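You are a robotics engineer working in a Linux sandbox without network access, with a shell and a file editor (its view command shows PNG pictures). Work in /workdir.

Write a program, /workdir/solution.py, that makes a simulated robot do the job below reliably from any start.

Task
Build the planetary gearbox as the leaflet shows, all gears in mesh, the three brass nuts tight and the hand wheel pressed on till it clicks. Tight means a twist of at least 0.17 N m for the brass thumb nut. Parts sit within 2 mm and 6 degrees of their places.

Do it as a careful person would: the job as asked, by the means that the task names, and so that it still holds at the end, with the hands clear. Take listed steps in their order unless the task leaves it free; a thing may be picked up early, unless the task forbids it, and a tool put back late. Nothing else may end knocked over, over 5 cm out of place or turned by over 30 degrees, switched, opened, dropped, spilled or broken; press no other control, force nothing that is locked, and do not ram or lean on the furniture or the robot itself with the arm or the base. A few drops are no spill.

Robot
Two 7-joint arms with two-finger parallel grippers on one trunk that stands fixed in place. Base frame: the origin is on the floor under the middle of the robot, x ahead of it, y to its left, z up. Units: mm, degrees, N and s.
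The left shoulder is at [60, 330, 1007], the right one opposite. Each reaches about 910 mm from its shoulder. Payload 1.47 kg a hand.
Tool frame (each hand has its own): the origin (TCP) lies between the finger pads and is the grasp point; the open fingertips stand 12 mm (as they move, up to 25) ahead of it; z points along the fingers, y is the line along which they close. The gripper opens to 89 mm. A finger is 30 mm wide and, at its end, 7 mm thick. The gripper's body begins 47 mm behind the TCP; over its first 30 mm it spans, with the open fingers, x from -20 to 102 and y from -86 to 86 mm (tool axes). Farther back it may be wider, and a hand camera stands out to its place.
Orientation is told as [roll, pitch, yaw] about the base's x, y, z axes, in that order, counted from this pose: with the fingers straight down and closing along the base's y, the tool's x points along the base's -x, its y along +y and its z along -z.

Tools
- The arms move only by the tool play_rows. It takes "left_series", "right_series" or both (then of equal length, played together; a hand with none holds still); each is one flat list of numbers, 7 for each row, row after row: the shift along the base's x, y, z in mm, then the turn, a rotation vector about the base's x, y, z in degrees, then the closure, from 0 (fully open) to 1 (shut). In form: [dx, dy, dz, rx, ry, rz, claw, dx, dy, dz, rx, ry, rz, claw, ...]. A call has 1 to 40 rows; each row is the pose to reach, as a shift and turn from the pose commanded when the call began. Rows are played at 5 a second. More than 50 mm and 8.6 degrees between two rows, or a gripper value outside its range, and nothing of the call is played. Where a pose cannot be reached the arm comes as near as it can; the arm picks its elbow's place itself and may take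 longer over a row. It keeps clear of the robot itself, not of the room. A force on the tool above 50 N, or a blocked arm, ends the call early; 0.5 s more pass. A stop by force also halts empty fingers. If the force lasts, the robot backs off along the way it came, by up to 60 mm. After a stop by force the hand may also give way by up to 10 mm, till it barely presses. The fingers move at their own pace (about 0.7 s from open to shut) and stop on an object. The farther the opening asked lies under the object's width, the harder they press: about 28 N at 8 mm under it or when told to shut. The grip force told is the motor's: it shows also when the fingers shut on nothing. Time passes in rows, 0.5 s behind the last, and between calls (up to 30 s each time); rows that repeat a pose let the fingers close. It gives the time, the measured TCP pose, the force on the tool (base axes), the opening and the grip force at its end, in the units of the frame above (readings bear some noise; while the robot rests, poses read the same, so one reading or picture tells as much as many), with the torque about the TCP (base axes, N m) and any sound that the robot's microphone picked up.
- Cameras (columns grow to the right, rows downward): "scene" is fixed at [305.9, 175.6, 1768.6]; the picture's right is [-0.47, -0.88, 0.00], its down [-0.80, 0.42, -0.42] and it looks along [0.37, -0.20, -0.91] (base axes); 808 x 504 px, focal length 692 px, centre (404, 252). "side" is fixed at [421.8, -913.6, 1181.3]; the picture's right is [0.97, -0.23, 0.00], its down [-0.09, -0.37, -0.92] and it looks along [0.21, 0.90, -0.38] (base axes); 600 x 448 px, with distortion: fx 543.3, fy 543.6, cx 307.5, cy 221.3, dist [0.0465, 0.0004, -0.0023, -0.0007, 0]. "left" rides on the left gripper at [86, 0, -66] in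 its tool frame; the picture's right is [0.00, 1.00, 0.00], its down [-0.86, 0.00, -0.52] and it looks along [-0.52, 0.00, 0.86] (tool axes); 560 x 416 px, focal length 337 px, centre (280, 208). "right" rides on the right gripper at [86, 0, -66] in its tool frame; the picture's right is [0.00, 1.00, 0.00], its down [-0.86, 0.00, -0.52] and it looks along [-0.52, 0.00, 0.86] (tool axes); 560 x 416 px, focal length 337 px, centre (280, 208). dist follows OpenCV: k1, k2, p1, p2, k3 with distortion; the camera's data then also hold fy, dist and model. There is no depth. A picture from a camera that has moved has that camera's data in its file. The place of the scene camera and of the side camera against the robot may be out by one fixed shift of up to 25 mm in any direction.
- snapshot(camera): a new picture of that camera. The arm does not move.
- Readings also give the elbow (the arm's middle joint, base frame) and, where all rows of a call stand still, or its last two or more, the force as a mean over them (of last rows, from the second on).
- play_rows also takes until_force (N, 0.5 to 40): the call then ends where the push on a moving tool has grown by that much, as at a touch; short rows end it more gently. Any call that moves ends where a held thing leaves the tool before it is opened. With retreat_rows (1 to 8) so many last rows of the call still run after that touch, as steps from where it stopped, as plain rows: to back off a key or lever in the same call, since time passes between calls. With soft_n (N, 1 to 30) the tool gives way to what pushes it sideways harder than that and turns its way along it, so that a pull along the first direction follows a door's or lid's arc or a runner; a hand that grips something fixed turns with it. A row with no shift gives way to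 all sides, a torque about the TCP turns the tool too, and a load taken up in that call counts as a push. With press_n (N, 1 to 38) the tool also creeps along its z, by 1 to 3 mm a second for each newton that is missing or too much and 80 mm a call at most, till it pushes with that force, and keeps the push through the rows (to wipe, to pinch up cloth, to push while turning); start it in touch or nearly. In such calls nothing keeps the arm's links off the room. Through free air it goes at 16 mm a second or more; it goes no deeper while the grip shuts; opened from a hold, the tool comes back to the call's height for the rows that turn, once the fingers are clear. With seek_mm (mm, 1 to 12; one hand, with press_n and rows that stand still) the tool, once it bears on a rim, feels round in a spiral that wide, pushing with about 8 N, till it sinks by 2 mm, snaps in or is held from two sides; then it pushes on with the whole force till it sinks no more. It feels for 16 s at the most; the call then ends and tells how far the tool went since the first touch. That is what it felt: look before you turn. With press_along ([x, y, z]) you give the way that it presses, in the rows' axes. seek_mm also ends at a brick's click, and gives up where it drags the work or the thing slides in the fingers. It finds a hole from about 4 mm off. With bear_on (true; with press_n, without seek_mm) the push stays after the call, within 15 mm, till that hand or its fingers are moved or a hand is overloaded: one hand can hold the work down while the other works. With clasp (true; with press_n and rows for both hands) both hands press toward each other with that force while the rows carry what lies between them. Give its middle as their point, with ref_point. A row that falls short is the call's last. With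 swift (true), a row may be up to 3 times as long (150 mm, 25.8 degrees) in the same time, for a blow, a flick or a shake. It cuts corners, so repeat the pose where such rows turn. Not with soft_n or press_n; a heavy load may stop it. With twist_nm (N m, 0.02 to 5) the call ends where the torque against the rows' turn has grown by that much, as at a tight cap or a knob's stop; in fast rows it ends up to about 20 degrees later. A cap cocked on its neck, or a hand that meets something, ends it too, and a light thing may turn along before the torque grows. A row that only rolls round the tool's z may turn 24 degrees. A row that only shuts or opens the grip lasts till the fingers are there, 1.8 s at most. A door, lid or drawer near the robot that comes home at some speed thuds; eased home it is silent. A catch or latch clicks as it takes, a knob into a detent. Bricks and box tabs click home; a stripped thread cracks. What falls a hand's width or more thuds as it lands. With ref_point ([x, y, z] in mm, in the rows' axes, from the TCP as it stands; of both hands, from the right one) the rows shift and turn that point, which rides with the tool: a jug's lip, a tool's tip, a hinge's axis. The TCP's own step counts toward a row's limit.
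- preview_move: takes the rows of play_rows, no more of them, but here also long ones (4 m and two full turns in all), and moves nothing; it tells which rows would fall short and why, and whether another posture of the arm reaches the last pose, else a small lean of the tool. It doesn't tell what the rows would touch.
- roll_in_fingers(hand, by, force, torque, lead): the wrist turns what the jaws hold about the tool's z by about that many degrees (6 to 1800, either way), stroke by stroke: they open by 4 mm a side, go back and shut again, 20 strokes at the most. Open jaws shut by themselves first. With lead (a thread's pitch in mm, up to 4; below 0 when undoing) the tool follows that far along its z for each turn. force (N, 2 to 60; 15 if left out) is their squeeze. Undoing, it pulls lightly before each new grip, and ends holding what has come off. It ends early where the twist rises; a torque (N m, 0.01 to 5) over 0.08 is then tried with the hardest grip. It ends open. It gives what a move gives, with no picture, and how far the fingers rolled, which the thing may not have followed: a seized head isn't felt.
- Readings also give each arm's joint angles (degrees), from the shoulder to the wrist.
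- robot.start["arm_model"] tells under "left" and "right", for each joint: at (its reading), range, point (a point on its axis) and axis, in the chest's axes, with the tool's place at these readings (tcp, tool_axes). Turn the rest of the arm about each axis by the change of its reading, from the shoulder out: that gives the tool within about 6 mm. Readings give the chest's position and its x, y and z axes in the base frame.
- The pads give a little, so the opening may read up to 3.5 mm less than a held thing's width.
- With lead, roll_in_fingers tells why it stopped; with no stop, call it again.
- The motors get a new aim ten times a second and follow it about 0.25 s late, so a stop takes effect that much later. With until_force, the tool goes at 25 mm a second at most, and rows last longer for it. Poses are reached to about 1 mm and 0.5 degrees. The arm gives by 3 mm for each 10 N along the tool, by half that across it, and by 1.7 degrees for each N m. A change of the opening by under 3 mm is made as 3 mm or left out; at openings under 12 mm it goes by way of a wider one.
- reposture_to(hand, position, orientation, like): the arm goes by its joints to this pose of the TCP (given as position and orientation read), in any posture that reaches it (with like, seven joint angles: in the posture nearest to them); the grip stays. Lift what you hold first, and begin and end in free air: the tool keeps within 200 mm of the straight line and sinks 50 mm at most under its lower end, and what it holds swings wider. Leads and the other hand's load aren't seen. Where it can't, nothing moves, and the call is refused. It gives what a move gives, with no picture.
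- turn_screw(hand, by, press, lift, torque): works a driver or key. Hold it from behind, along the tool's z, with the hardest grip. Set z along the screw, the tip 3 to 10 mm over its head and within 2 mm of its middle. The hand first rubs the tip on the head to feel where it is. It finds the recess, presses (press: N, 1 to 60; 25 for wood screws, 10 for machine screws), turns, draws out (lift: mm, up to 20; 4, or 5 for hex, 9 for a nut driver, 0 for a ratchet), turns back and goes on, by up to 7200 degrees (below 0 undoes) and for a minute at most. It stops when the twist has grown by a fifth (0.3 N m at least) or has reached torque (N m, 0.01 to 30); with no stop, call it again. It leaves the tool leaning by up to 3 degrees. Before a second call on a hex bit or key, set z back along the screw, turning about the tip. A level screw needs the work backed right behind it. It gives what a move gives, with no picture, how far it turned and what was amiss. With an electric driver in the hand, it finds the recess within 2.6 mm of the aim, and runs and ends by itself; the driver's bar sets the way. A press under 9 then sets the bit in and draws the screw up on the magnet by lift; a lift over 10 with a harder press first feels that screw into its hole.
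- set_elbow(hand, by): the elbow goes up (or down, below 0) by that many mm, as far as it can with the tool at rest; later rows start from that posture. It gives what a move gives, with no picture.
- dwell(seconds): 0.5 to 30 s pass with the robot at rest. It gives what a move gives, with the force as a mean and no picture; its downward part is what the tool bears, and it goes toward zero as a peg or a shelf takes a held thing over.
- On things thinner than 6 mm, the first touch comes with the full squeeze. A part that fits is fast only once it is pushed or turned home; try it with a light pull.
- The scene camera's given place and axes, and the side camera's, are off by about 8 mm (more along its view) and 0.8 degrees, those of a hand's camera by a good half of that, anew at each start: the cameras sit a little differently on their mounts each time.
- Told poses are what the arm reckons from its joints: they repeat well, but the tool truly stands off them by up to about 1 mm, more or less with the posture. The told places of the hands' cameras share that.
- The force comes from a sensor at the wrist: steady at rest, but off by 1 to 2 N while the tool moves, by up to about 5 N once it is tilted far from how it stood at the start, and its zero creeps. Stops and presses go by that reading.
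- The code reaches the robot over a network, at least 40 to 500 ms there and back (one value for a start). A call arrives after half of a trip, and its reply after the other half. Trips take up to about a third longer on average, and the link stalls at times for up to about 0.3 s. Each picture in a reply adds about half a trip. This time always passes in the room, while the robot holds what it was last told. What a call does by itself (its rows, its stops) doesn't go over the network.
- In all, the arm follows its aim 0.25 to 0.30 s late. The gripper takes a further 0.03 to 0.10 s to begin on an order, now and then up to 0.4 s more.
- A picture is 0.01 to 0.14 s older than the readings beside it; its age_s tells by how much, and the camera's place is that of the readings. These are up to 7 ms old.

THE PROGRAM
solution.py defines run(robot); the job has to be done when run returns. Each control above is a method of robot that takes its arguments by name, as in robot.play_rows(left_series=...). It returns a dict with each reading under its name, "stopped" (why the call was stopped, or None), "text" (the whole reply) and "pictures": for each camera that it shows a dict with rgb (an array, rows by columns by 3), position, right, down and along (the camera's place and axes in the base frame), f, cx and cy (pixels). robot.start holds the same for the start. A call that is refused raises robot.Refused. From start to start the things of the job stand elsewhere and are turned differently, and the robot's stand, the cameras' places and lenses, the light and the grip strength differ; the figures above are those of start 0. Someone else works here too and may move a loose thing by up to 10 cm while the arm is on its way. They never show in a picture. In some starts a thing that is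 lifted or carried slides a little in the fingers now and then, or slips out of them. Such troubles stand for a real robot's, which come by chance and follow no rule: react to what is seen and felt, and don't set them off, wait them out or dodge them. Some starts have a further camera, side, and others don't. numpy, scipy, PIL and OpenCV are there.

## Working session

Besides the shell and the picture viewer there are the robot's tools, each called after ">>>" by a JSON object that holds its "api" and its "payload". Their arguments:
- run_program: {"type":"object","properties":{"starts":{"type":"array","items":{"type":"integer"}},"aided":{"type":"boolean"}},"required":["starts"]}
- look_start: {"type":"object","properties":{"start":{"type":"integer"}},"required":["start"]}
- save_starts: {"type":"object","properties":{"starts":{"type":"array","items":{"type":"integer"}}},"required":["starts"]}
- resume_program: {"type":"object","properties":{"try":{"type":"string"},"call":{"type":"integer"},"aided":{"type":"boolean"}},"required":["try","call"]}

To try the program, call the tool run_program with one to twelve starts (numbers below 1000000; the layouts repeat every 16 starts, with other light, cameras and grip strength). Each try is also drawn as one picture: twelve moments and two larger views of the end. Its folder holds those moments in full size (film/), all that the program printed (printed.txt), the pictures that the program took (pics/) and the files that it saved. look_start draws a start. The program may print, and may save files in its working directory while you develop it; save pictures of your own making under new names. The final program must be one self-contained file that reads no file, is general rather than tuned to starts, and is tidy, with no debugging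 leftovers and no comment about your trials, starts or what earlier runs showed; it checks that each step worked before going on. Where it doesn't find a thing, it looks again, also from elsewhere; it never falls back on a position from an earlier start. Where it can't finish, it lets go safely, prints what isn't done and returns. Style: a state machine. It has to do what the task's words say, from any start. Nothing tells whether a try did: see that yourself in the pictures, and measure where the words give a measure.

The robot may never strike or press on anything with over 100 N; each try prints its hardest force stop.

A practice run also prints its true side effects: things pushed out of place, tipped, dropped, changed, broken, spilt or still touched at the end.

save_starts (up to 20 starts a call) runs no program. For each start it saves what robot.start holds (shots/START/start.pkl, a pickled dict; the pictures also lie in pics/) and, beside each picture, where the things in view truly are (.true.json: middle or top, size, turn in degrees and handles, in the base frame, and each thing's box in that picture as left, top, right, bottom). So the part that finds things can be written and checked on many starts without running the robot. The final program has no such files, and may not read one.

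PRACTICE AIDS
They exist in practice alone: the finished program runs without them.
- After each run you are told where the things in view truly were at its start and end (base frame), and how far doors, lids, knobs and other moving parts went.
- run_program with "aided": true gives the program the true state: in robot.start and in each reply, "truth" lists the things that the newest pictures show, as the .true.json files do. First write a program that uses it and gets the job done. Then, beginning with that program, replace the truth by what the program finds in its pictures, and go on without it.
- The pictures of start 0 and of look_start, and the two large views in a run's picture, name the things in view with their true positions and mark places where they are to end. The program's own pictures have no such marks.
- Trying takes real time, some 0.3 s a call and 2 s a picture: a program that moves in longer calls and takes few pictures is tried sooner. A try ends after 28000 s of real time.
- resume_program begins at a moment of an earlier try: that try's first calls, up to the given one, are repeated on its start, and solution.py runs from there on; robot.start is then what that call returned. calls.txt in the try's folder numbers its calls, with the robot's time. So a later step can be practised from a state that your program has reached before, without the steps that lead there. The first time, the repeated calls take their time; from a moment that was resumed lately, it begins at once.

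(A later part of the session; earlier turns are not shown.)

```bash
cd /workdir/dev/src; cat 50_bench* 55_grasp*
```

```text
# ---------------------------------------------------------------- what lies on the bench

HOUSING_TOP = 36.4
COUNTS = {PLANET: 6, RING: 2, NUT: 3}
STALE = 1.5
EASY_REACH = 680.0
BOX_ALLOWANCE = vec(0.8, 0.8, 1, 1, 2, 2, 2.5, 2.5, 2.5, 2.5, 2.5, 2.5, 3, 8, 6)
BOX_CORNERS = np.array(list(itertools.product((0.0, 1.0), repeat=3)))


def box_corners(pose, boxes):
    return carry(pose, boxes[..., :1, :] + BOX_CORNERS * (boxes[..., 1:, :] - boxes[..., :1, :]))


def lowest_of_hand(tool, gap):
    return (box_corners(tool, gripper_boxes(round(gap)))[..., 2].min(1) - BOX_ALLOWANCE).min()


class Thing:
    """A part, or some other thing, where it was last seen; doubt is how far off that may be."""

    def __init__(self, shape, pose, doubt=0.0):
        self.shape = shape
        self.pose = pose
        self.doubt = doubt

    @property
    def middle(self):
        return self.shape.middle(self.pose)


class Bench:
    """The board, the loose things on and around it, and the parts built on the base, in the base's frame."""

    def __init__(self, board):
        self.board = board
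        self.leaflet = None
        self.table = np.array([-BOARD_HALF - 10, BOARD_HALF + (110, 10)])
        self.base = None
        self.built = []
        self.things = []

    @property
    def level(self):
        return self.board[2, 3]

    def follow_base(self, pose):
        """Correct where the whole bench stands, now that the base's pose is better known."""
        shift = pose[:3, 3] - self.base.pose[:3, 3]
        self.board, self.leaflet = shifted(self.board, shift), shifted(self.leaflet, shift)
        self.base.pose = level_pose(pose)

    def inside(self, points):
        """How far points lie inside the board's outline."""
        return (BOARD_HALF - abs(carry(inverse(self.board), points)[..., :2])).min(-1)

    def on_table(self, points):
        """How far points lie inside the part of the table that is looked over."""
        local = carry(inverse(self.board), points)[..., :2]
        return np.minimum(local - self.table[0], self.table[1] - local).min(-1)

    def may_fall(self, thing):
        """Whether a part leans or stands on its rim with its foot close to the table's edge."""
        points = carry(thing.pose, thing.shape.skin)
        return 20 < tilt_of(thing.pose) < 160 and self.on_table(points[points[:, 2].argmin()]) < 12

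    def floor(self, points):
        return np.where(self.inside(points) > 0, self.level, self.level - BOARD_THICKNESS)

    def sunk(self, shape, pose):
        """How deep a part in this pose would reach into the board or the table."""
        points = carry(pose, shape.skin)
        depth = self.level - points[:, 2]
        return np.maximum(depth - BOARD_THICKNESS, np.minimum(depth, self.inside(points))).max()

    def levels(self, middles, radius):
        """The heights on which a part's lowest point may rest, each with the middles for which it can."""
        inside = self.inside(middles)
        levels = [(self.level, inside > -3), (self.level - BOARD_THICKNESS, inside < 0.6 * radius)]
        if self.base:
            over = abs(carry(inverse(self.base.pose), middles)[:, :2]).max(1) < 65
            levels += [(z, over) for z in np.arange(self.level + 10, self.top + 5, 6.5)]
        return [(level, where) for level, where in levels if where.any()]

    def gearbox(self):
        return [self.base] + [Thing(part.shape, self.base.pose @ part.pose) for part in self.built]

    def fitted(self, shape):
        return [part for part in self.built if part.shape is shape]

    @property
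    def top(self):
        """The height of the gearbox's top, not counting the studs and the shaft."""
        heights = [part.pose[2, 3] + part.shape.height for part in self.built if part.shape is not SUN]
        return self.level + max(heights + [HOUSING_TOP])

    def loose(self, shape):
        return [thing for thing in self.things if thing.shape is shape]

    def lacks(self, shape):
        return len(self.loose(shape)) + len(self.fitted(shape)) < COUNTS.get(shape, 1)

    def add(self, shape, pose):
        """Note a part; if that makes one too many of its kind, the one noted longest ago has been moved."""
        same = self.loose(shape)
        if same and not self.lacks(shape):
            same[0].doubt = STALE
        self.things.append(Thing(shape, pose))
        return self.things[-1]

    def overlaps(self, shape, pose):
        """Whether a part in this pose would take the place of something known."""
        return any(norm(thing.middle - shape.middle(pose)) < 0.5 * min(thing.shape.radius, shape.radius)
                   for thing in self.around() if thing.shape in GRIPS)

    def around(self, without=None):
        return [thing for thing in self.gearbox() + self.things if thing is not without]

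    def blockers(self, place, without=None):
        """What may hide something at a place, as (shape, pose)."""
        return [(thing.shape, thing.pose) for thing in self.around(without)
                if thing.doubt < 1 and norm((thing.middle - place)[:2]) < 70 + thing.shape.radius]

    def cloud(self, place, reach, without=None):
        """Points on everything near a place, each with its doubt as a fourth column."""
        clouds = []
        for thing in [Thing(BOARD, self.board), Thing(LEAFLET, self.leaflet, 4.0)] + self.around(without):
            points = carry(thing.pose, thing.shape.skin)
            clouds.append(np.c_[points, np.full(len(points), thing.doubt)])
        cloud = np.vstack(clouds)
        return cloud[norm(cloud[:, :2] - place[:2], axis=1) < reach]

    def clearance(self, tool, gap, cloud, load=None):
        """How much more room than it needs the hand has, with a box for its load if it has one."""
        boxes, allowance = gripper_boxes(round(gap)), BOX_ALLOWANCE
        if load is not None:
            boxes, allowance = np.vstack([boxes, load[None]]), np.r_[allowance, 1.0]
        corners = box_corners(tool, boxes)
        room = ((corners[..., 2] - self.floor(corners)).min(1) - allowance).min()
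        cloud = cloud[cloud[:, 2] > corners[..., 2].min() - 25]
        if room > 0 and len(cloud):
            points = carry(inverse(tool), cloud[:, :3]).astype(np.float32)
            for (low, high), needed in zip(boxes.astype(np.float32), allowance):
                outside = np.maximum(np.maximum(low - points, points - high), 0)
                room = min(room, (np.sqrt((outside * outside).sum(1)) - cloud[:, 3]).min() - needed)
        return room

    def route(self, arm, goal, gap, load=None, without=None):
        """Poses that lift the hand, take it across no higher than it has to be, and lower it on the goal."""
        margin, least = (15, 55) if load is None else (9, 18)
        line = [arm.aim] + arm.path(arm.aim, goal, 22.0)
        cloud = self.cloud((arm.aim[:3, 3] + goal[:3, 3]) / 2, norm((goal - arm.aim)[:2, 3]) / 2 + 170, without)
        depth = gripper_boxes(round(gap))[0] if load is None else load
        lifts = []
        for pose in line:
            near = cloud[norm(cloud[:, :2] - pose[:2, 3], axis=1) < 150]
            bottom = box_corners(pose, depth)[:, 2].min()
            lift = max(0, self.level + least - bottom)
            while lift < 200 and self.clearance(arm.within_reach(shifted(pose, UP * lift)), gap, near, load) < margin:
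                lift += 10
            lifts.append(lift)
        spacing = abs(np.arange(len(line))[:, None] - np.arange(len(line)))
        lifts = (np.array(lifts) - 12 * np.maximum(spacing - 2, 0)).max(1)
        raised = [arm.within_reach(shifted(pose, UP * lift)) for pose, lift in zip(line, lifts)]
        eased = [shifted(goal, UP * height) for height in (14, 6, 2) if height < lifts[-1]]
        corners = [arm.aim] + raised + raised[-1:] + eased + [goal]
        return [pose for a, b in zip(corners, corners[1:]) for pose in arm.path(a, b, 30.0, 8.3)]

    def viewpoints(self, arm, target, distance):
        """Poses, one for each side it can be seen from, in which the open hand looks at a target."""
        cloud, poses = self.cloud(target, 220), []
        for side in range(-135, 136, 45):
            for farther, lean in sorted(itertools.product((0, 25, 50, 80), range(0, 41, 5)), key=sum):
                pose = arm.viewpoint(target, distance + farther, arm.azimuth(target) + side, arm.lean(target, lean))
                if arm.reaches(pose) and self.clearance(pose, WIDEST, cloud) > 12:
                    poses.append(pose)
                    break
        return poses

    def free_spots(self, arm, part, keep_off, takers):
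        """Places where an arm can set a part down within easy reach of one of the takers, the best first."""
        grid = np.array([(x, y, 0.0) for x in np.arange(35 - BOARD_HALF[0], BOARD_HALF[0], 12)
                         for y in np.arange(-BOARD_HALF[1] - 130, BOARD_HALF[1] + 131, 12)])
        spots = carry(self.board, grid)
        spots[:, 2] = self.floor(spots)
        spots = spots[np.any([norm((spots - taker.shoulder)[:, :2], axis=1) < EASY_REACH for taker in takers], 0)]
        stretch = np.maximum(norm((spots - arm.shoulder)[:, :2], axis=1) - EASY_REACH, 0)
        inside = self.inside(spots)
        room = np.minimum(np.where(inside > 0, inside + 8, -inside), self.on_table(spots) - 15)
        for thing in self.around(part) + list(keep_off):
            away = norm((spots - thing.pose[:3, 3])[:, :2], axis=1) - thing.shape.radius - thing.doubt
            room = np.minimum(room, away - (12 if thing.shape is BASE else 0))
        room -= part.shape.radius
        merit = (np.minimum(room, 35) - 0.03 * norm(spots - part.middle, axis=1) - 0.4 * stretch
                 - 8 * (spots[:, 2] < self.level - 1))
        chosen = []
        for k in np.argsort(-merit):
            if room[k] > 4 and stretch[k] < 110 and len(chosen) < 3 and all(norm(spots[k] - s) > 40 for s in chosen):
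                chosen.append(spots[k])
        return chosen
# ---------------------------------------------------------------- how the parts are held


class Grip:
    """The round band by which a part is taken, and how it is best held for fitting.

    tips is the fingertips' height on the part, topples the tilt from which it still falls upright,
    and rests are further tilts in which it stays when it is let go.
    """

    def __init__(self, width, band, tips, every=15, first=0, topples=0, rests=()):
        self.width = width
        self.band = band
        self.middle = sum(band) / 2
        self.depth = self.middle - tips
        self.angles = np.arange(first, 360, every)
        self.topples = topples
        self.rests = rests

    @property
    def opening(self):
        return min(WIDEST, self.width + 9)

    def tool(self, angle, pitch, across, depth):
        """The tool's pose in the part's frame, the band's middle lying across and deep in the pads."""
        axes = turn(UP * angle) @ turn((0, -pitch, 0)) @ HANGING
        return frame(UP * self.middle - axes @ vec(across, 0, fingertip(self.width) - depth), axes)

    def is_firm(self, pitch, across, depth):
        """Whether enough of the band lies on the pads."""
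        along = np.linspace(*self.band, 25) - self.middle
        x, z = across + along * np.sin(np.radians(pitch)), depth + along * np.cos(np.radians(pitch))
        length = self.band[1] - self.band[0]
        return np.mean((abs(x) < 13.5) & (z > 0) & (z < 30)) * length >= min(0.8 * length, 4.2)


GRIPS = {
    BASE: Grip(80.8, (27, 36), tips=29.5, every=60),
    LARGE_BEARING: Grip(31.7, (0, 8), tips=3.0, topples=45),
    SMALL_BEARING: Grip(21.6, (0, 7), tips=2.3, topples=45),
    OUTPUT_CARRIER: Grip(58.1, (19.4, 24.2), tips=18.0, every=10),
    MIDDLE_CARRIER: Grip(58.1, (12.3, 17.1), tips=11.0, every=10),
    PLANET: Grip(24.2, (0, 11), tips=2.3, every=30, first=15, topples=40),
    SUN: Grip(7.8, (14, 48), tips=24.0, topples=20),
    RING: Grip(80.8, (0, 18), tips=5.0, every=60, topples=20),
    COVER: Grip(31.6, (6, 15), tips=7.3, topples=20),
    NUT: Grip(23.6, (4.9, 14.2), tips=5.5, topples=10, rests=(40, 50, 90, 100)),
    SPACER: Grip(14.8, (0, 10), tips=2.3, topples=30),
    WHEEL: Grip(46.0, (10.2, 19.5), tips=9.0, every=30, first=15, topples=10, rests=(90,)),
}
ACROSS = (0, 3, -3, 5, -5, 8, -8, 10.5, -10.5)
APPROACH = 35.0


class Plan:
    """How an arm is to take a thing, and where to: onto a seat on the base, or to a rest on the bench."""

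    def __init__(self, cost, arm, thing, tool, seat=None, rest=None):
        self.cost = cost
        self.arm = arm
        self.thing = thing
        self.tool = tool
        self.seat = seat
        self.rest = rest


def cheapest(plans):
    return min((plan for plan in plans if plan), key=lambda plan: plan.cost, default=None)


def backed_off(tool, distance):
    return shifted(tool, -distance * tool[:3, 2])


def swivel_of(arm, tool, wanted=0.0):
    """How far the hand's camera is turned from a wanted way, counted from straight ahead of the shoulder."""
    return abs(wrap(bearing_of(tool[:3, 0]) - arm.azimuth(tool[:3, 3])) - wanted)


def grasp_options(arm, thing, pitches, offsets):
    """The grasps within the arm's reach, as (cost, angle, pitch, across, depth), the cheapest first."""
    grip, options = GRIPS[thing.shape], []
    for angle, pitch in itertools.product(grip.angles, pitches):
        tool = thing.pose @ grip.tool(angle, pitch, 0, grip.depth)
        slant, roll = 180 - tilt_of(tool), abs(90 - angle_between(tool[:3, 1], UP))
        if slant < 62 and arm.reaches(tool) and arm.reaches(shifted(backed_off(tool, APPROACH), UP * 15), 6):
            cost = (0.03 * abs(pitch) + 0.02 * slant + 0.04 * roll + 0.003 * swivel_of(arm, tool)
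                    + 8 / arm.spare_reach(tool))
            options += [(cost + 0.06 * abs(across) + 0.25 * abs(deeper), angle, pitch, across, grip.depth + deeper)
                        for across, deeper in itertools.product(*offsets)
                        if grip.is_firm(pitch, across, grip.depth + deeper)]
    return sorted(options)


def best_grasp(bench, arm, thing, pitches, offsets, goal_for):
    """The best plan to take a thing, at one of the pitches and of the offsets across and into the pads.

    goal_for(held) gives the cost and the goal of a hold, if it has one.
    """
    grip, shape = GRIPS[thing.shape], thing.shape
    own = carry(thing.pose, shape.skin[norm(shape.skin[:, :2], axis=1) > grip.width / 2 + 1])
    cloud = np.vstack([bench.cloud(thing.middle, 170, thing), np.c_[own, np.zeros(len(own))]])
    best, goals = None, {}
    for cost, angle, *hold in grasp_options(arm, thing, pitches, offsets):
        kind = (angle % (shape.period or 1), *hold)
        if best and cost > best.cost:
            break
        if kind in goals and goals[kind] is None:
            continue
        tool, room = thing.pose @ grip.tool(angle, *hold), 4.0
        for back, gap in ((0, grip.width), (0, grip.opening), (15, grip.opening), (APPROACH, grip.opening)):
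            room = min(room, bench.clearance(backed_off(tool, back), gap, cloud)) if room > 0 else room
        if room > 0 and kind not in goals:
            goals[kind] = goal_for(inverse(grip.tool(angle, *hold)))
        if room > 0 and goals[kind]:
            best = cheapest([best, Plan(cost + 0.3 * (4 - room) + goals[kind][0], arm, thing, tool, **goals[kind][1])])
    return best


def best_seat(bench, arm, step, seats, cloud, held):
    """Of the seats that are all the same to the gearbox, the easiest for the hand."""
    grip, best = GRIPS[step.shape], None
    tools = [(bench.base.pose @ seat @ inverse(held), seat) for seat in seats]
    for tool, seat in sorted(tools, key=lambda item: swivel_of(arm, item[0], step.swivel)):
        cost = 0.004 * swivel_of(arm, tool, step.swivel) + 15 / max(arm.spare_reach(tool), 1)
        above = shifted(tool, UP * (step.entry - step.height + 25))
        if (best and cost > best[0]) or not (arm.reaches(tool, 15) and arm.reaches(above)):
            continue
        room = min(bench.clearance(shifted(tool, UP * (step.short + up)), gap, cloud)
                   for up, gap in ((0.5, grip.width), (0.5, grip.opening), (12, grip.opening)))
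        if room > 0 and (best is None or cost + 0.3 * max(0, 3 - room) < best[0]):
            best = (cost + 0.3 * max(0, 3 - room), {"seat": seat})
    return best


def best_rest(bench, arm, shape, tilts, spots, held):
    """How to set a held part down on one of the spots, given with their clouds, at the least of the tilts."""
    grip = GRIPS[shape]
    upright = turn(-swing_to(tool_axes(0) @ held[:3, 2])) @ tool_axes(0)
    way = -np.sign(held[0, 2])
    for tilt, drop in itertools.product(tilts, (0, 1.5, 3) if grip.topples else (0,)):
        low = frame(axes=upright @ turn((0, way * tilt, 0)))
        low = shifted(low, UP * (drop - shape.lowest(low @ held)) - shape.middle(low @ held) * FLAT)
        if min(lowest_of_hand(low, gap) for gap in (grip.width, grip.opening)) < 0:
            continue
        for (rank, (spot, cloud)), side in itertools.product(enumerate(spots), (0, 45, -45, 90, -90, 130, -130)):
            tool = shifted(spin(arm.azimuth(spot) + side) @ low, spot)
            if (arm.reaches(tool, 20) and arm.reaches(shifted(backed_off(tool, APPROACH), UP * 20))
                    and all(bench.clearance(tool, gap, cloud) > 0 for gap in (grip.width, grip.opening))):
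                return 0.3 * rank + 0.06 * tilt + 0.4 * drop, {"rest": tool}
    return None


def plan_fitting(bench, arms, thing, step):
    """A plan that takes a part straight to its seat, held nearly square to the hand."""
    seats, cloud = seats_for(bench, step), bench.cloud(bench.base.middle, 220, thing)
    pitches = (0,) if step.shape is NUT else range(-15, 16, 5)
    return cheapest(best_grasp(bench, arm, thing, pitches, (ACROSS, (0, -1.5)),
                               functools.partial(best_seat, bench, arm, step, seats, cloud)) for arm in arms)


def spots_for(bench, arm, thing, keep_off=(), takers=()):
    return [(spot, bench.cloud(spot, 170, thing)) for spot in bench.free_spots(arm, thing, keep_off, takers or [arm])]


def plan_moving(bench, arms, thing, keep_off=(), takers=()):
    """A plan that sets a part down in a free place within easy reach, upright or at least nearer to it."""
    grip, plans = GRIPS[thing.shape], []
    tilts = [*range(0, grip.topples + 1, 5), *(tilt for tilt in grip.rests if tilt < tilt_of(thing.pose) - 30)]
    offsets = (ACROSS, (0, -1.5, -3, 2)) if tilt_of(thing.pose) < 150 else (ACROSS + (12, -12), (-1.5, -3, -4.2))
    for arm in arms:
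        spots = spots_for(bench, arm, thing, keep_off, [] if arm in takers else takers)
        plans.append(best_grasp(bench, arm, thing, range(-175, 180, 5), offsets,
                                functools.partial(best_rest, bench, arm, thing.shape, tilts, spots)))
    return cheapest(plans)


def plan_shifting_base(bench, arms, place):
    """A plan that takes the base, upright, to a new place."""
    def goal_for(arm, held):
        tool = place @ inverse(held)
        return (0, {"rest": tool}) if arm.reaches(shifted(tool, UP * 40)) else None

    return cheapest(best_grasp(bench, arm, bench.base, range(-20, 21, 5), (ACROSS, (0,)),
                               functools.partial(goal_for, arm)) for arm in arms)
```

```bash
cd /workdir/dev/src; cat 60_finding*
```

```text
# ---------------------------------------------------------------- finding things

# Colours are log ratios of red and of blue to green, counted from those of the board; shadows hardly change them.
WOOD = vec(0.33, -0.28)
GREY = vec(0.16, 0.04)
HUES = {"teal": 180, "blue": 135, "yellow": -76, "orange": -37, "red": -2}
TINTS = {
    RING: ("teal",), OUTPUT_CARRIER: ("blue",), MIDDLE_CARRIER: ("yellow",), NUT: ("yellow", "grey"),
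    PLANET: ("orange",), WHEEL: ("red",), BASE: ("grey",), COVER: ("grey",), STAND: ("grey",),
    LARGE_BEARING: ("grey",), SUN: ("grey",), SMALL_BEARING: ("grey", "red"), SPACER: ("grey",),
}
SHINY = (LARGE_BEARING, SMALL_BEARING, SUN)
TOP_HEAVY = (NUT, WHEEL)


def disc(radius):
    return cv2.getStructuringElement(cv2.MORPH_ELLIPSE, (2 * int(round(radius)) + 1,) * 2)


def opened(mask, radius):
    return cv2.morphologyEx(mask.astype(np.uint8), cv2.MORPH_OPEN, disc(radius))


def length(image):
    return np.hypot(image[..., 0], image[..., 1])


def wood_colour(light, chroma):
    """The commonest colour among the brighter pixels of a wide picture."""
    colours = chroma[light > np.median(light)]
    counts, *edges = np.histogram2d(*colours.T, bins=50, range=[(-1, 1), (-1.4, 0.6)])
    peak = np.unravel_index(cv2.GaussianBlur(counts, (0, 0), 1).argmax(), counts.shape)
    guess = vec(edges[0][peak[0]], edges[1][peak[1]]) + 0.02
    return np.median(colours[norm(colours - guess, axis=1) < 0.1], 0)


def find_board(view):
    """The pose of the board's top in a wide picture; its known length tells how far below the camera it is."""
    light, chroma = view.colours()
    wood = wood_colour(light, chroma)
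    brightness = np.median(light[length(chroma - wood) < 0.08])
    green = (length(chroma - wood + WOOD) < 0.14) & (light > brightness - 0.9)
    _, labels, stats, _ = cv2.connectedComponentsWithStats(opened(green, 3))
    for label in 1 + np.argsort(-stats[1:, cv2.CC_STAT_AREA])[:3]:
        spots = view.on_level(np.argwhere(labels == label)[:, ::-1], view.eye[2] - 1000)
        corners = cv2.boxPoints(cv2.minAreaRect(spots[:, :2].astype(np.float32)))
        short, long = sorted((corners[1] - corners[0], corners[2] - corners[1]), key=norm)
        middle = view.eye + (vec(*corners.mean(0), spots[0, 2]) - view.eye) * 2 * BOARD_HALF[1] / norm(long)
        if abs(norm(short) / norm(long) - BOARD_HALF[0] / BOARD_HALF[1]) < 0.05:
            pose = frame(middle, join(wrap(bearing_of(short), 180)))
            pose = fit(BOARD, pose, [view], vec(30, 30, 30, 0.01, 0.01, 5), spans=(5, 4, 3, 2))
            if support(BOARD, pose, [view]) > 0.3:
                return pose
    return None


def find_leaflet(view, board):
    """The leaflet's pose, from the step between paper and wood along its lower edge and its sides."""
    light, chroma = view.colours()
    paper = np.clip(length(chroma - wood_colour(light, chroma)) / 0.2, 0, 1).astype(np.float32)
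    half = LEAFLET_SIZE[0] / 2
    border = [(0, y, 0, 0, 1) for y in np.linspace(-half + 8, half - 8, 24)]
    border += [(0, side * half, z, -side, 0) for z in np.linspace(10, 130, 8) for side in (1, -1)]
    border = np.array(border)
    inward = np.c_[0 * border[:, 0], border[:, 3:]] * 5
    places = carry(board, np.array([(BOARD_HALF[0] + x, y, -BOARD_THICKNESS)
                                    for x in range(5, 160, 4) for y in range(-240, 241, 5)]))
    best = (-1, None)
    for heading in np.arange(-26, 26.1, 2) + heading_of(board):
        axes = turn(UP * heading) @ turn((0, LEAFLET_LEAN, 0))
        inner, outer = (view.lookup(paper, places[:, None] + (border[:, :3] + way) @ axes.T)
                        for way in (inward, -inward))
        step = (inner - outer).mean(1)
        if step.max() > best[0]:
            best = (step.max(), frame(places[step.argmax()], axes))
    return fit(LEAFLET, best[1], [view], vec(5, 5, 0.01, 0.01, 0.01, 1), spans=(3, 2, 2))


def read(bench, view):
    """Mark what the view shows: 1 for a thing, -1 for bare board or table, 0 where there is no telling."""
    view.board, to_board = bench.board, inverse(bench.board)
    eye = carry(to_board, view.eye).astype(np.float32)
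    rays = (view.rays(view.pixels()) @ to_board[:3, :3].T).astype(np.float32)
    top, foot = (eye[:2] + rays[..., :2] * (z - eye[2]) / np.minimum(rays[..., 2:], -0.05)
                 for z in (0, -BOARD_THICKNESS))
    fringe = 1.5 + 1.5 / view.scale(view.on_level(view.centre, bench.level))
    depth, foot_depth = (np.minimum(*np.moveaxis(BOARD_HALF - abs(spots), -1, 0)) for spots in (top, foot))
    on_board, on_table = depth > fringe, depth < -fringe
    view.on_side = ~on_board & (foot_depth > -fringe)
    clear = ~masked_off(bench, view)
    view.known = clear & (on_board | cv2.inRange(foot, *map(tuple, bench.table)).astype(bool))
    chroma, light, wood = against_background(view, view.known & on_board, view.known & on_table & ~view.on_side)
    along = chroma @ wood / (wood @ wood)
    from_board = np.maximum(length(chroma) / 0.09, light / 0.6)
    from_wood = length(chroma - np.clip(along, 0.9, 1.35)[..., None] * wood) / 0.19
    from_either = length(chroma - np.clip(along, 0, 1.5)[..., None] * wood) / 0.2
    apart = np.where(on_board, from_board, np.where(on_table, from_wood, from_either))
    usual = cv2.medianBlur(cv2.resize(light, None, fx=1 / 12, fy=1 / 12, interpolation=cv2.INTER_AREA), 5)
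    dimness = cv2.resize(np.clip(usual, -0.6, 0.3), light.shape[::-1]) - light
    apart = np.maximum(apart, dimness / np.where(view.on_side, 1.8, 1.05))
    view.foreground = np.clip(4 * (apart - 1), np.clip(4 * dimness - 1.5, -1, -0.1), 1).astype(np.float32) * view.known
    view.wooden = np.where(clear, np.where((from_wood < 1) & (light > -1), 1, -1), 0).astype(np.int8)
    offset = chroma - GREY.astype(np.float32)
    nearest = np.argmax([offset @ polar(1, angle)[:2].astype(np.float32) for angle in HUES.values()], 0)
    view.tints = np.where(length(offset) > 0.3, nearest, len(HUES)).astype(np.uint8)
    view.likeness = {}


def tinted(view, tint):
    return (view.tints == [*HUES, "grey"].index(tint)).view(np.uint8)


def against_background(view, on_board, on_table):
    """The view's colours and brightness counted from the bare board's, and the colour of the wood."""
    light, chroma = view.colours()
    areas = [area[::3, ::3] for area in (on_board, on_table)]
    board, wood = (np.median(chroma[::3, ::3][area], 0) if area.sum() > 400 else None for area in areas)
    if board is None:
        board = 0 * WOOD if wood is None else wood - WOOD
    if wood is None or norm(wood - board - WOOD) > 0.2:
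        wood = board + WOOD
    lights = light[::3, ::3][areas[0] | areas[1]]
    brightness = np.percentile(lights, 60) if len(lights) else np.median(light)
    return chroma - np.float32(board), light - np.float32(brightness), np.float32(wood - board)


def table_around(bench, views):
    """How far the table's top goes on before and beside the board, as far as that matters."""
    table = bench.table.copy()
    for end, axis in ((0, 0), (0, 1), (1, 1)):
        away = np.arange(8, 170.0)
        local = np.full((len(away), 60, 3), -BOARD_THICKNESS)
        local[..., axis] = (2 * end - 1) * (BOARD_HALF[axis] + away[:, None])
        local[..., 1 - axis] = np.linspace(-1, 1, 60) * BOARD_HALF[1 - axis]
        votes = sum(view.lookup(np.float32(view.wooden), carry(bench.board, local)).sum(1) for view in views)
        table[end, axis] = local[max(np.cumsum(votes).argmax() - 2, 0), 0, axis]
    return table


def masked_off(bench, view):
    """The pixels taken up by the hand, the leaflet and the prop behind it."""
    coarse = view.pixels(4)
    rays = view.rays(coarse.reshape(-1, 2))
    to_sheet = inverse(bench.leaflet)
    eye, local = carry(to_sheet, view.eye), rays @ to_sheet[:3, :3].T
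    spot = eye - local * eye[0] / np.maximum(local[:, :1], 1e-3)
    mask = (abs(spot[:, 1:] - (0, LEAFLET_SIZE[1] / 2)) < LEAFLET_SIZE / 2 + 9).all(1)
    foot = carry(inverse(level_pose(bench.leaflet)), view.on_level(coarse.reshape(-1, 2), bench.leaflet[2, 3]))
    mask |= (foot[:, 0] > 0) & (abs(foot[:, 1]) < LEAFLET_SIZE[0] / 2 + 12 + foot[:, 0])
    mask |= view.behind_fingers(view.eye + 400 * rays, margin=2.5)
    mask = mask.reshape(coarse.shape[:2]).astype(np.float32)
    return cv2.resize(mask, view.rgb.shape[1::-1]) > 0.2


def likeness(view, shape):
    """The foreground, where it has the colour of a part. Bright steel mirrors the ground, so that counts less."""
    key = TINTS[shape], shape in SHINY
    if key not in view.likeness:
        matching = np.any([tinted(view, tint) for tint in TINTS[shape]], 0)
        values = np.where(matching | (view.foreground < 0), view.foreground, -0.15 * view.foreground)
        view.likeness = {key: np.maximum(values, -0.4 if shape in SHINY else -1)}
    return view.likeness[key]


def cell_of(shape):
    return max(0.7, shape.size / 16)


def square_grid(count):
    steps = np.arange(-count, count + 1.0)
    return np.stack(np.meshgrid(steps, steps), -1)


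def facing_plane(view, place):
    """Two directions across the line of sight to a place."""
    sight = unit(place - view.eye)
    across = unit(np.cross(view.axes[:, 1], sight))
    return np.array([across, np.cross(sight, across)])


def silhouette(view, shape, pose, points):
    """Which of the points lie on a line of sight through the part."""
    to_part = inverse(pose)
    beyond = carry(to_part, view.eye + 2 * (points.reshape(-1, 3) - view.eye))
    return shape.hides(beyond, carry(to_part, view.eye), margin=0.3).reshape(points.shape[:-1])


def likely_poses(shape, near, reach, views, attitudes, levels):
    """For each attitude the resting pose whose silhouettes cover most of the part's colour, the best first."""
    step = cell_of(shape)
    inner = int(shape.size / step) + 2
    outer = int((reach + 25) / step)
    shifts = square_grid(int(reach / step)).reshape(-1, 2) * step
    shifts = np.c_[shifts, 0 * shifts[:, 0]][norm(shifts, axis=1) <= reach]
    levels, patches = levels(near + shifts, shape.radius), []
    for view in views:
        basis = facing_plane(view, near)
        patch = view.lookup(likeness(view, shape), near + square_grid(inner + outer) @ basis * step)
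        patches.append((view, basis, patch, near + square_grid(inner) @ basis * step))
    found = []
    for axes in attitudes:
        pose = frame(near - axes[:, 2] * shape.height / 2, axes)
        lowest = shape.lowest(pose)
        moves = np.vstack([shifts[where] + UP * (level - lowest) for level, where in levels])
        total = np.zeros(len(moves))
        for view, basis, patch, plane in patches:
            cover = cv2.matchTemplate(patch, silhouette(view, shape, pose, plane).astype(np.float32), cv2.TM_CCORR)
            sight = near - view.eye
            cells = moves @ basis.T / step / (1 + moves @ sight / (sight @ sight))[:, None]
            columns, rows = np.clip(np.round(cells).astype(int) + outer, 0, 2 * outer).T
            total += cover[rows, columns]
        found.append((total.max(), shifted(pose, moves[total.argmax()])))
    return [pose for _, pose in sorted(found, key=lambda item: -item[0])]


def lean_of(shape, pose):
    """How far a part is tilted from the nearest way in which it lies flat."""
    tilt = tilt_of(pose)
    return min(tilt, 180 - tilt) if shape in TOP_HEAVY else tilt


def best_heading(shape, pose, views, others, span=2):
    if not shape.period:
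        return pose
    step = np.degrees(0.7 * span / views[0].scale(pose[:3, 3]) / min(shape.radius, 50))
    turns = np.linspace(0, shape.period, int(np.ceil(shape.period / step)), endpoint=False)
    return max((pose @ spin(angle) for angle in turns), key=lambda p: support(shape, p, views, others, span))


class Match:
    """A part fitted to the views from a rough pose, and rated by how well they bear it out."""

    def __init__(self, shape, pose, views, others, slack, spans):
        self.shape = shape
        self.pose, seen = fit_with_play(shape, pose, views, slack, spans, others)
        shares = np.concatenate([confirmed(view, shape, pose, others) for pose, view in zip(seen, views)])
        self.support = shares.sum() / max(len(shares), 25)
        evidence = max((shares - 0.25).sum() / len(views), 1)
        self.discord = max(norm((pose - self.pose)[:3, 3]) for pose in seen)
        values, in_colour = np.concatenate([coverage(shape, pose, view) for pose, view in zip(seen, views)], 1)
        self.fill = values.sum() / max(np.maximum(abs(values), 0.2).sum(), 1)
        self.area = np.maximum(values, 0).sum() * cell_of(shape) ** 2 / len(views)
        self.coloured = in_colour.sum() > 0.06 * (values > 0).sum()
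        self.standing = lean_of(shape, self.pose) < 0.1
        self.merit = (0.6 * self.support + 0.25 * np.log(evidence) + 0.15 * self.fill + 0.2 * np.log(max(self.area, 1))
                      - 0.05 * max(self.discord - 1, 0) + 0.09 * self.standing)

    @property
    def body(self):
        """How well the part's colour fills its outline; very clear edges make up for some of that."""
        return self.fill + max(self.support - 0.6, 0)

    @property
    def likely(self):
        return self.support > 0.4 and self.body > 0.15 and self.coloured and self.discord < 5

    @property
    def sure(self):
        return self.likely and self.support > 0.56 and self.body > 0.3


def coverage(shape, pose, view):
    """The likeness within a part's silhouette, and where that shows the part's main tint."""
    step, middle = cell_of(shape), shape.middle(pose)
    plane = middle + square_grid(int(shape.size / step) + 2) @ facing_plane(view, middle) * step
    values, in_colour = (view.lookup(image, plane) for image in (likeness(view, shape), tinted(view, TINTS[shape][0])))
    return np.array([values, in_colour * (values > 0)])[:, silhouette(view, shape, pose, plane)]


def settled(bench, shape, pose, views, others):
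    """The match for a pose that is nearly right; a part that stands on the board or the table stands level.

    Some parts look much the same either way up, but a nut does not sink into the bench, nor a carrier lie on its pins.
    """
    slack = vec(6, 6, 4 if len(views) > 1 else 0.2, 6, 6, 20)
    match = Match(shape, pose, views, others, slack, (4, 3, 2, 2))
    if shape.reversible and tilt_of(match.pose) > 90:
        match.pose = shape.reversed(match.pose)
    if shape in TOP_HEAVY:
        match.merit -= 0.08 * max(bench.sunk(shape, match.pose) - 1.5, 0)
    elif shape in CARRIERS and tilt_of(match.pose) > 90:
        match.merit -= 0.12
    middle = shape.middle(match.pose)
    floor = float(bench.floor(middle))
    if lean_of(shape, match.pose) < 12 and abs(middle[2] - shape.height / 2 - floor) < 4.5:
        standing = Match(shape, shape.laid_on(floor, match.pose), views, others,
                         vec(6, 6, 0.001, 0.001, 0.001, 20), (4, 3, 2, 2))
        skin = carry(standing.pose, shape.skin)
        feet = skin[skin[:, 2] < floor + BOARD_THICKNESS - 1]
        if standing.support > match.support - 0.06 and bench.floor(feet + (middle - feet) * 0.1).max() <= floor:
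            return standing
    return match


def refine(bench, shape, pose, views, others):
    """The match for a rough pose. One view alone cannot tell a part's height."""
    slack = vec(6, 6, 4 if len(views) > 1 else 0.2, 6, 6, 20)
    wide = int(np.clip(3 * views[0].scale(pose[:3, 3]), 3, 8))
    pose = best_heading(shape, pose, views, others, wide)
    pose, seen = fit_with_play(shape, pose, views, slack, (wide, wide, 4, 3), others)
    pose = pose @ inverse(seen[0]) @ best_heading(shape, seen[0], views[:1], others)
    return settled(bench, shape, pose, views, others)


def flat_attitudes(shape):
    return [np.eye(3)] + ([] if shape.reversible else [turn((180, 0, 0))])


def leaning_attitudes(shape):
    tilts = (8, 16, 26) if shape.radius > 45 else range(15, 91 if shape.reversible else 151, 15)
    return [turn(polar(tilt, way)) for tilt in tilts for way in range(0, 360, 20)]


def search(bench, shape, near, reach, views, attitudes, without=None):
    """The best match of a part lying near a place in one of the attitudes."""
    poses = []
    for pose in likely_poses(shape, near, reach, views, attitudes, bench.levels):
        apart = all(angle_between(pose[:3, 2], other[:3, 2]) > 300 / shape.size for other in poses)
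        if len(poses) < 5 and apart:
            poses.append(pose)
    others = bench.blockers(near, without)
    return max((refine(bench, shape, pose, views, others) for pose in poses), key=lambda match: match.merit)


def polish(bench, match, views, without=None):
    """Shake a match out of the false fits that look-alike edges offer."""
    shape, random = match.shape, np.random.default_rng(0)
    others = bench.blockers(shape.middle(match.pose), without)
    since_better = 0
    while since_better < (8 if match.sure else 20) and match.support < 0.8:
        step = random.normal(size=6) * np.repeat((1.6, 130 / shape.size), 3)
        other = refine(bench, shape, nudged(match.pose, shape.middle(match.pose), np.eye(3), step), views, others)
        since_better = 0 if other.merit > match.merit + 0.015 else since_better + 1
        match = max(match, other, key=lambda match: match.merit)
    return match


def views_of(bench, place, radius, views, without=None):
    """Up to three views that show a place well, from sides that differ."""
    points = place + np.array([polar(radius, angle, z) for angle in range(0, 360, 45) for z in (-6, 10)])
    others = [item for item in bench.blockers(place, without) if norm((item[1][:3, 3] - place)[:2]) > radius + 10]
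    rated = [(view.shows(points, others).mean(), view) for view in views]
    rated = [(share ** 4 * unit(view.eye - place)[2] / norm(view.eye - place), view)
             for share, view in rated if share > 0.6]
    chosen = []
    for _, view in sorted(rated, key=lambda item: -item[0]):
        if len(chosen) < 3 and all(angle_between(view.eye - place, other.eye - place) > 12 for other in chosen):
            chosen.append(view)
    return chosen


def stamp(mask, view, thing):
    """Mark the pixels that a thing accounts for."""
    points = carry(thing.pose, thing.shape.skin)
    radius = (3.5 + thing.doubt) * view.scale(thing.middle)
    pixels = view.project(points)
    pixels = pixels[((pixels > -radius) & (pixels < view.size + radius)).all(1)]
    for x, y in np.unique(np.round(pixels / 2).astype(int), axis=0) * 2:
        cv2.circle(mask, (int(x), int(y)), int(radius + 1.5), 1, -1)


class Blob:
    """A patch of one colour that nothing known accounts for."""

    def __init__(self, bench, view, tint, mask):
        self.view, self.tint, self.where = view, tint, np.nonzero(mask)
        pixels = np.argwhere(mask)[:, ::-1]
        self.spots = view.on_level(pixels, float(bench.floor(view.on_level(pixels.mean(0), bench.level))) + 9)
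        self.place = self.spots.mean(0)
        self.radius = norm(self.spots - self.place, axis=1).max()
        self.area = len(pixels) / view.scale(self.place) ** 2
        self.cut = view.known[cv2.dilate(mask.astype(np.uint8), disc(2)) > 0].mean() < 0.98 or (
            (pixels.min(0) < 2) | (pixels.max(0) > view.size - 3)).any()


def blobs_in(bench, view, explained):
    scale = view.scale(view.on_level(view.centre, bench.level))
    fresh = (view.foreground > 0) & (explained == 0)
    found = []
    for tint in [*HUES, "grey"]:
        mask = cv2.morphologyEx(tinted(view, tint) * fresh, cv2.MORPH_CLOSE, disc(1.2 * scale))
        count, labels, stats, _ = cv2.connectedComponentsWithStats(opened(mask, 1.6 * scale))
        found += [Blob(bench, view, tint, labels == k) for k in range(1, count) if stats[k, 4] > 45 * scale ** 2]
    return [blob for blob in found if blob.area > 55 and view.on_side[blob.where].mean() < 0.8]


def identify(bench, blob, views):
    """The best match of any part that a blob may belong to."""
    shapes = [shape for shape, tints in TINTS.items()
              if blob.tint in tints and shape is not BASE and blob.area > 0.3 * shape.radius ** 2]
    if not shapes:
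        return None
    views = views_of(bench, blob.place, min(blob.radius, 45), views) or [blob.view]
    matches = []
    for attitudes in (flat_attitudes, leaning_attitudes):
        for shape in shapes:
            reach = min(abs(blob.radius - shape.radius), 30) + shape.height / 3 + 9
            matches.append(search(bench, shape, blob.place, reach, views, attitudes(shape)))
        matches.sort(key=lambda match: -match.merit - match.coloured)
        if matches[0].sure and matches[0].standing and matches[0].area > 0.7 * blob.area:
            return matches[0]
    matches = [polish(bench, match, views) for match in matches[:3] if match.merit > matches[0].merit - 0.4]
    return max((match for match in matches if match.likely), key=lambda match: match.merit, default=None)


def clutter(blob):
    """A stand-in for something that is no part of the job, to keep the hands off it."""
    shape = Shape("clutter", min(1.5 * blob.radius, 45))
    outline = np.unique(np.round((blob.spots - blob.place)[:, :2] / 4), axis=0) * 4
    shape.skin = np.array([(x, y, z) for x, y in outline for z in np.linspace(2, shape.height, 5)])
    return Thing(shape, frame(blob.place - UP * 9), doubt=2.0)


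def still_there(bench, thing, views):
    """Whether the views leave room for a thing where it was; two of them also correct its pose."""
    views = views_of(bench, thing.middle, min(thing.shape.radius, 45), views, thing)
    if not views or thing.shape not in TINTS:
        return not views
    if len(views) == 1:
        return coverage(thing.shape, thing.pose, views[0])[0].sum() >= 0
    match = settled(bench, thing.shape, thing.pose, views, bench.blockers(thing.middle, thing))
    if match.sure:
        thing.pose, thing.doubt = match.pose, 0.0
    return match.sure


def examine(bench, thing, views):
    """Make sure of how a part lies, from close views of it."""
    shape = thing.shape
    match = settled(bench, shape, thing.pose, views, bench.blockers(thing.middle, thing))
    if shape in TOP_HEAVY or not (match.standing and match.support > 0.7):
        rivals = [search(bench, shape, thing.middle, 8, views, attitudes(shape), thing)
                  for attitudes in (flat_attitudes, leaning_attitudes)]
        match = polish(bench, max([match] + rivals, key=lambda match: match.merit), views, thing)
    thing.pose = match.pose
    return match.sure


def changes(view, before, level):
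    """Where a view differs from an earlier one from about the same place, as a foreground."""
    earlier = before.lookup(before.tone, view.on_level(view.pixels(), level))
    earlier *= np.median(view.tone / np.maximum(earlier, 1), (0, 1))
    excess = np.maximum(cv2.erode(earlier, disc(1)) - view.tone, view.tone - cv2.dilate(earlier, disc(1)))
    return np.clip(excess.max(2) / 5 - 1, -0.5, 1)


def update(bench, views, near=UP, reach=np.inf):
    """Bring the loose things within some reach of a place up to date with what the views show."""
    bench.things = [thing for thing in bench.things
                    if norm((thing.middle - near)[:2]) > reach or still_there(bench, thing, views)]
    explained = {view: np.zeros_like(view.tints) for view in views}
    for view, thing in itertools.product(views, bench.around()):
        stamp(explained[view], view, thing)
    blobs = [blob for view in views for blob in blobs_in(bench, view, explained[view])
             if norm((blob.place - near)[:2]) < reach + 20]
    unknown = []
    for blob in sorted(blobs, key=lambda blob: (blob.cut, blob.tint == "grey", -blob.area)):
        if (explained[blob.view][blob.where] > 0).mean() > 0.5:
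            continue
        if sum(norm(other.place - blob.place) < 15 for other in unknown) > 1:
            continue
        match = identify(bench, blob, views)
        if match and not bench.overlaps(match.shape, match.pose):
            thing = bench.add(match.shape, match.pose)
            for view in views:
                stamp(explained[view], view, thing)
        else:
            unknown.append(blob)
    for blob in unknown:
        votes = [view.lookup(view.foreground * (1 - explained[view]), blob.spots[None, ::3]).mean() for view in views]
        if blob.area > 120 and sum(vote > 0.3 for vote in votes) > 1 and sum(votes) > 0:
            bench.things.append(clutter(blob))
            for view in views:
                stamp(explained[view], view, bench.things[-1])
```

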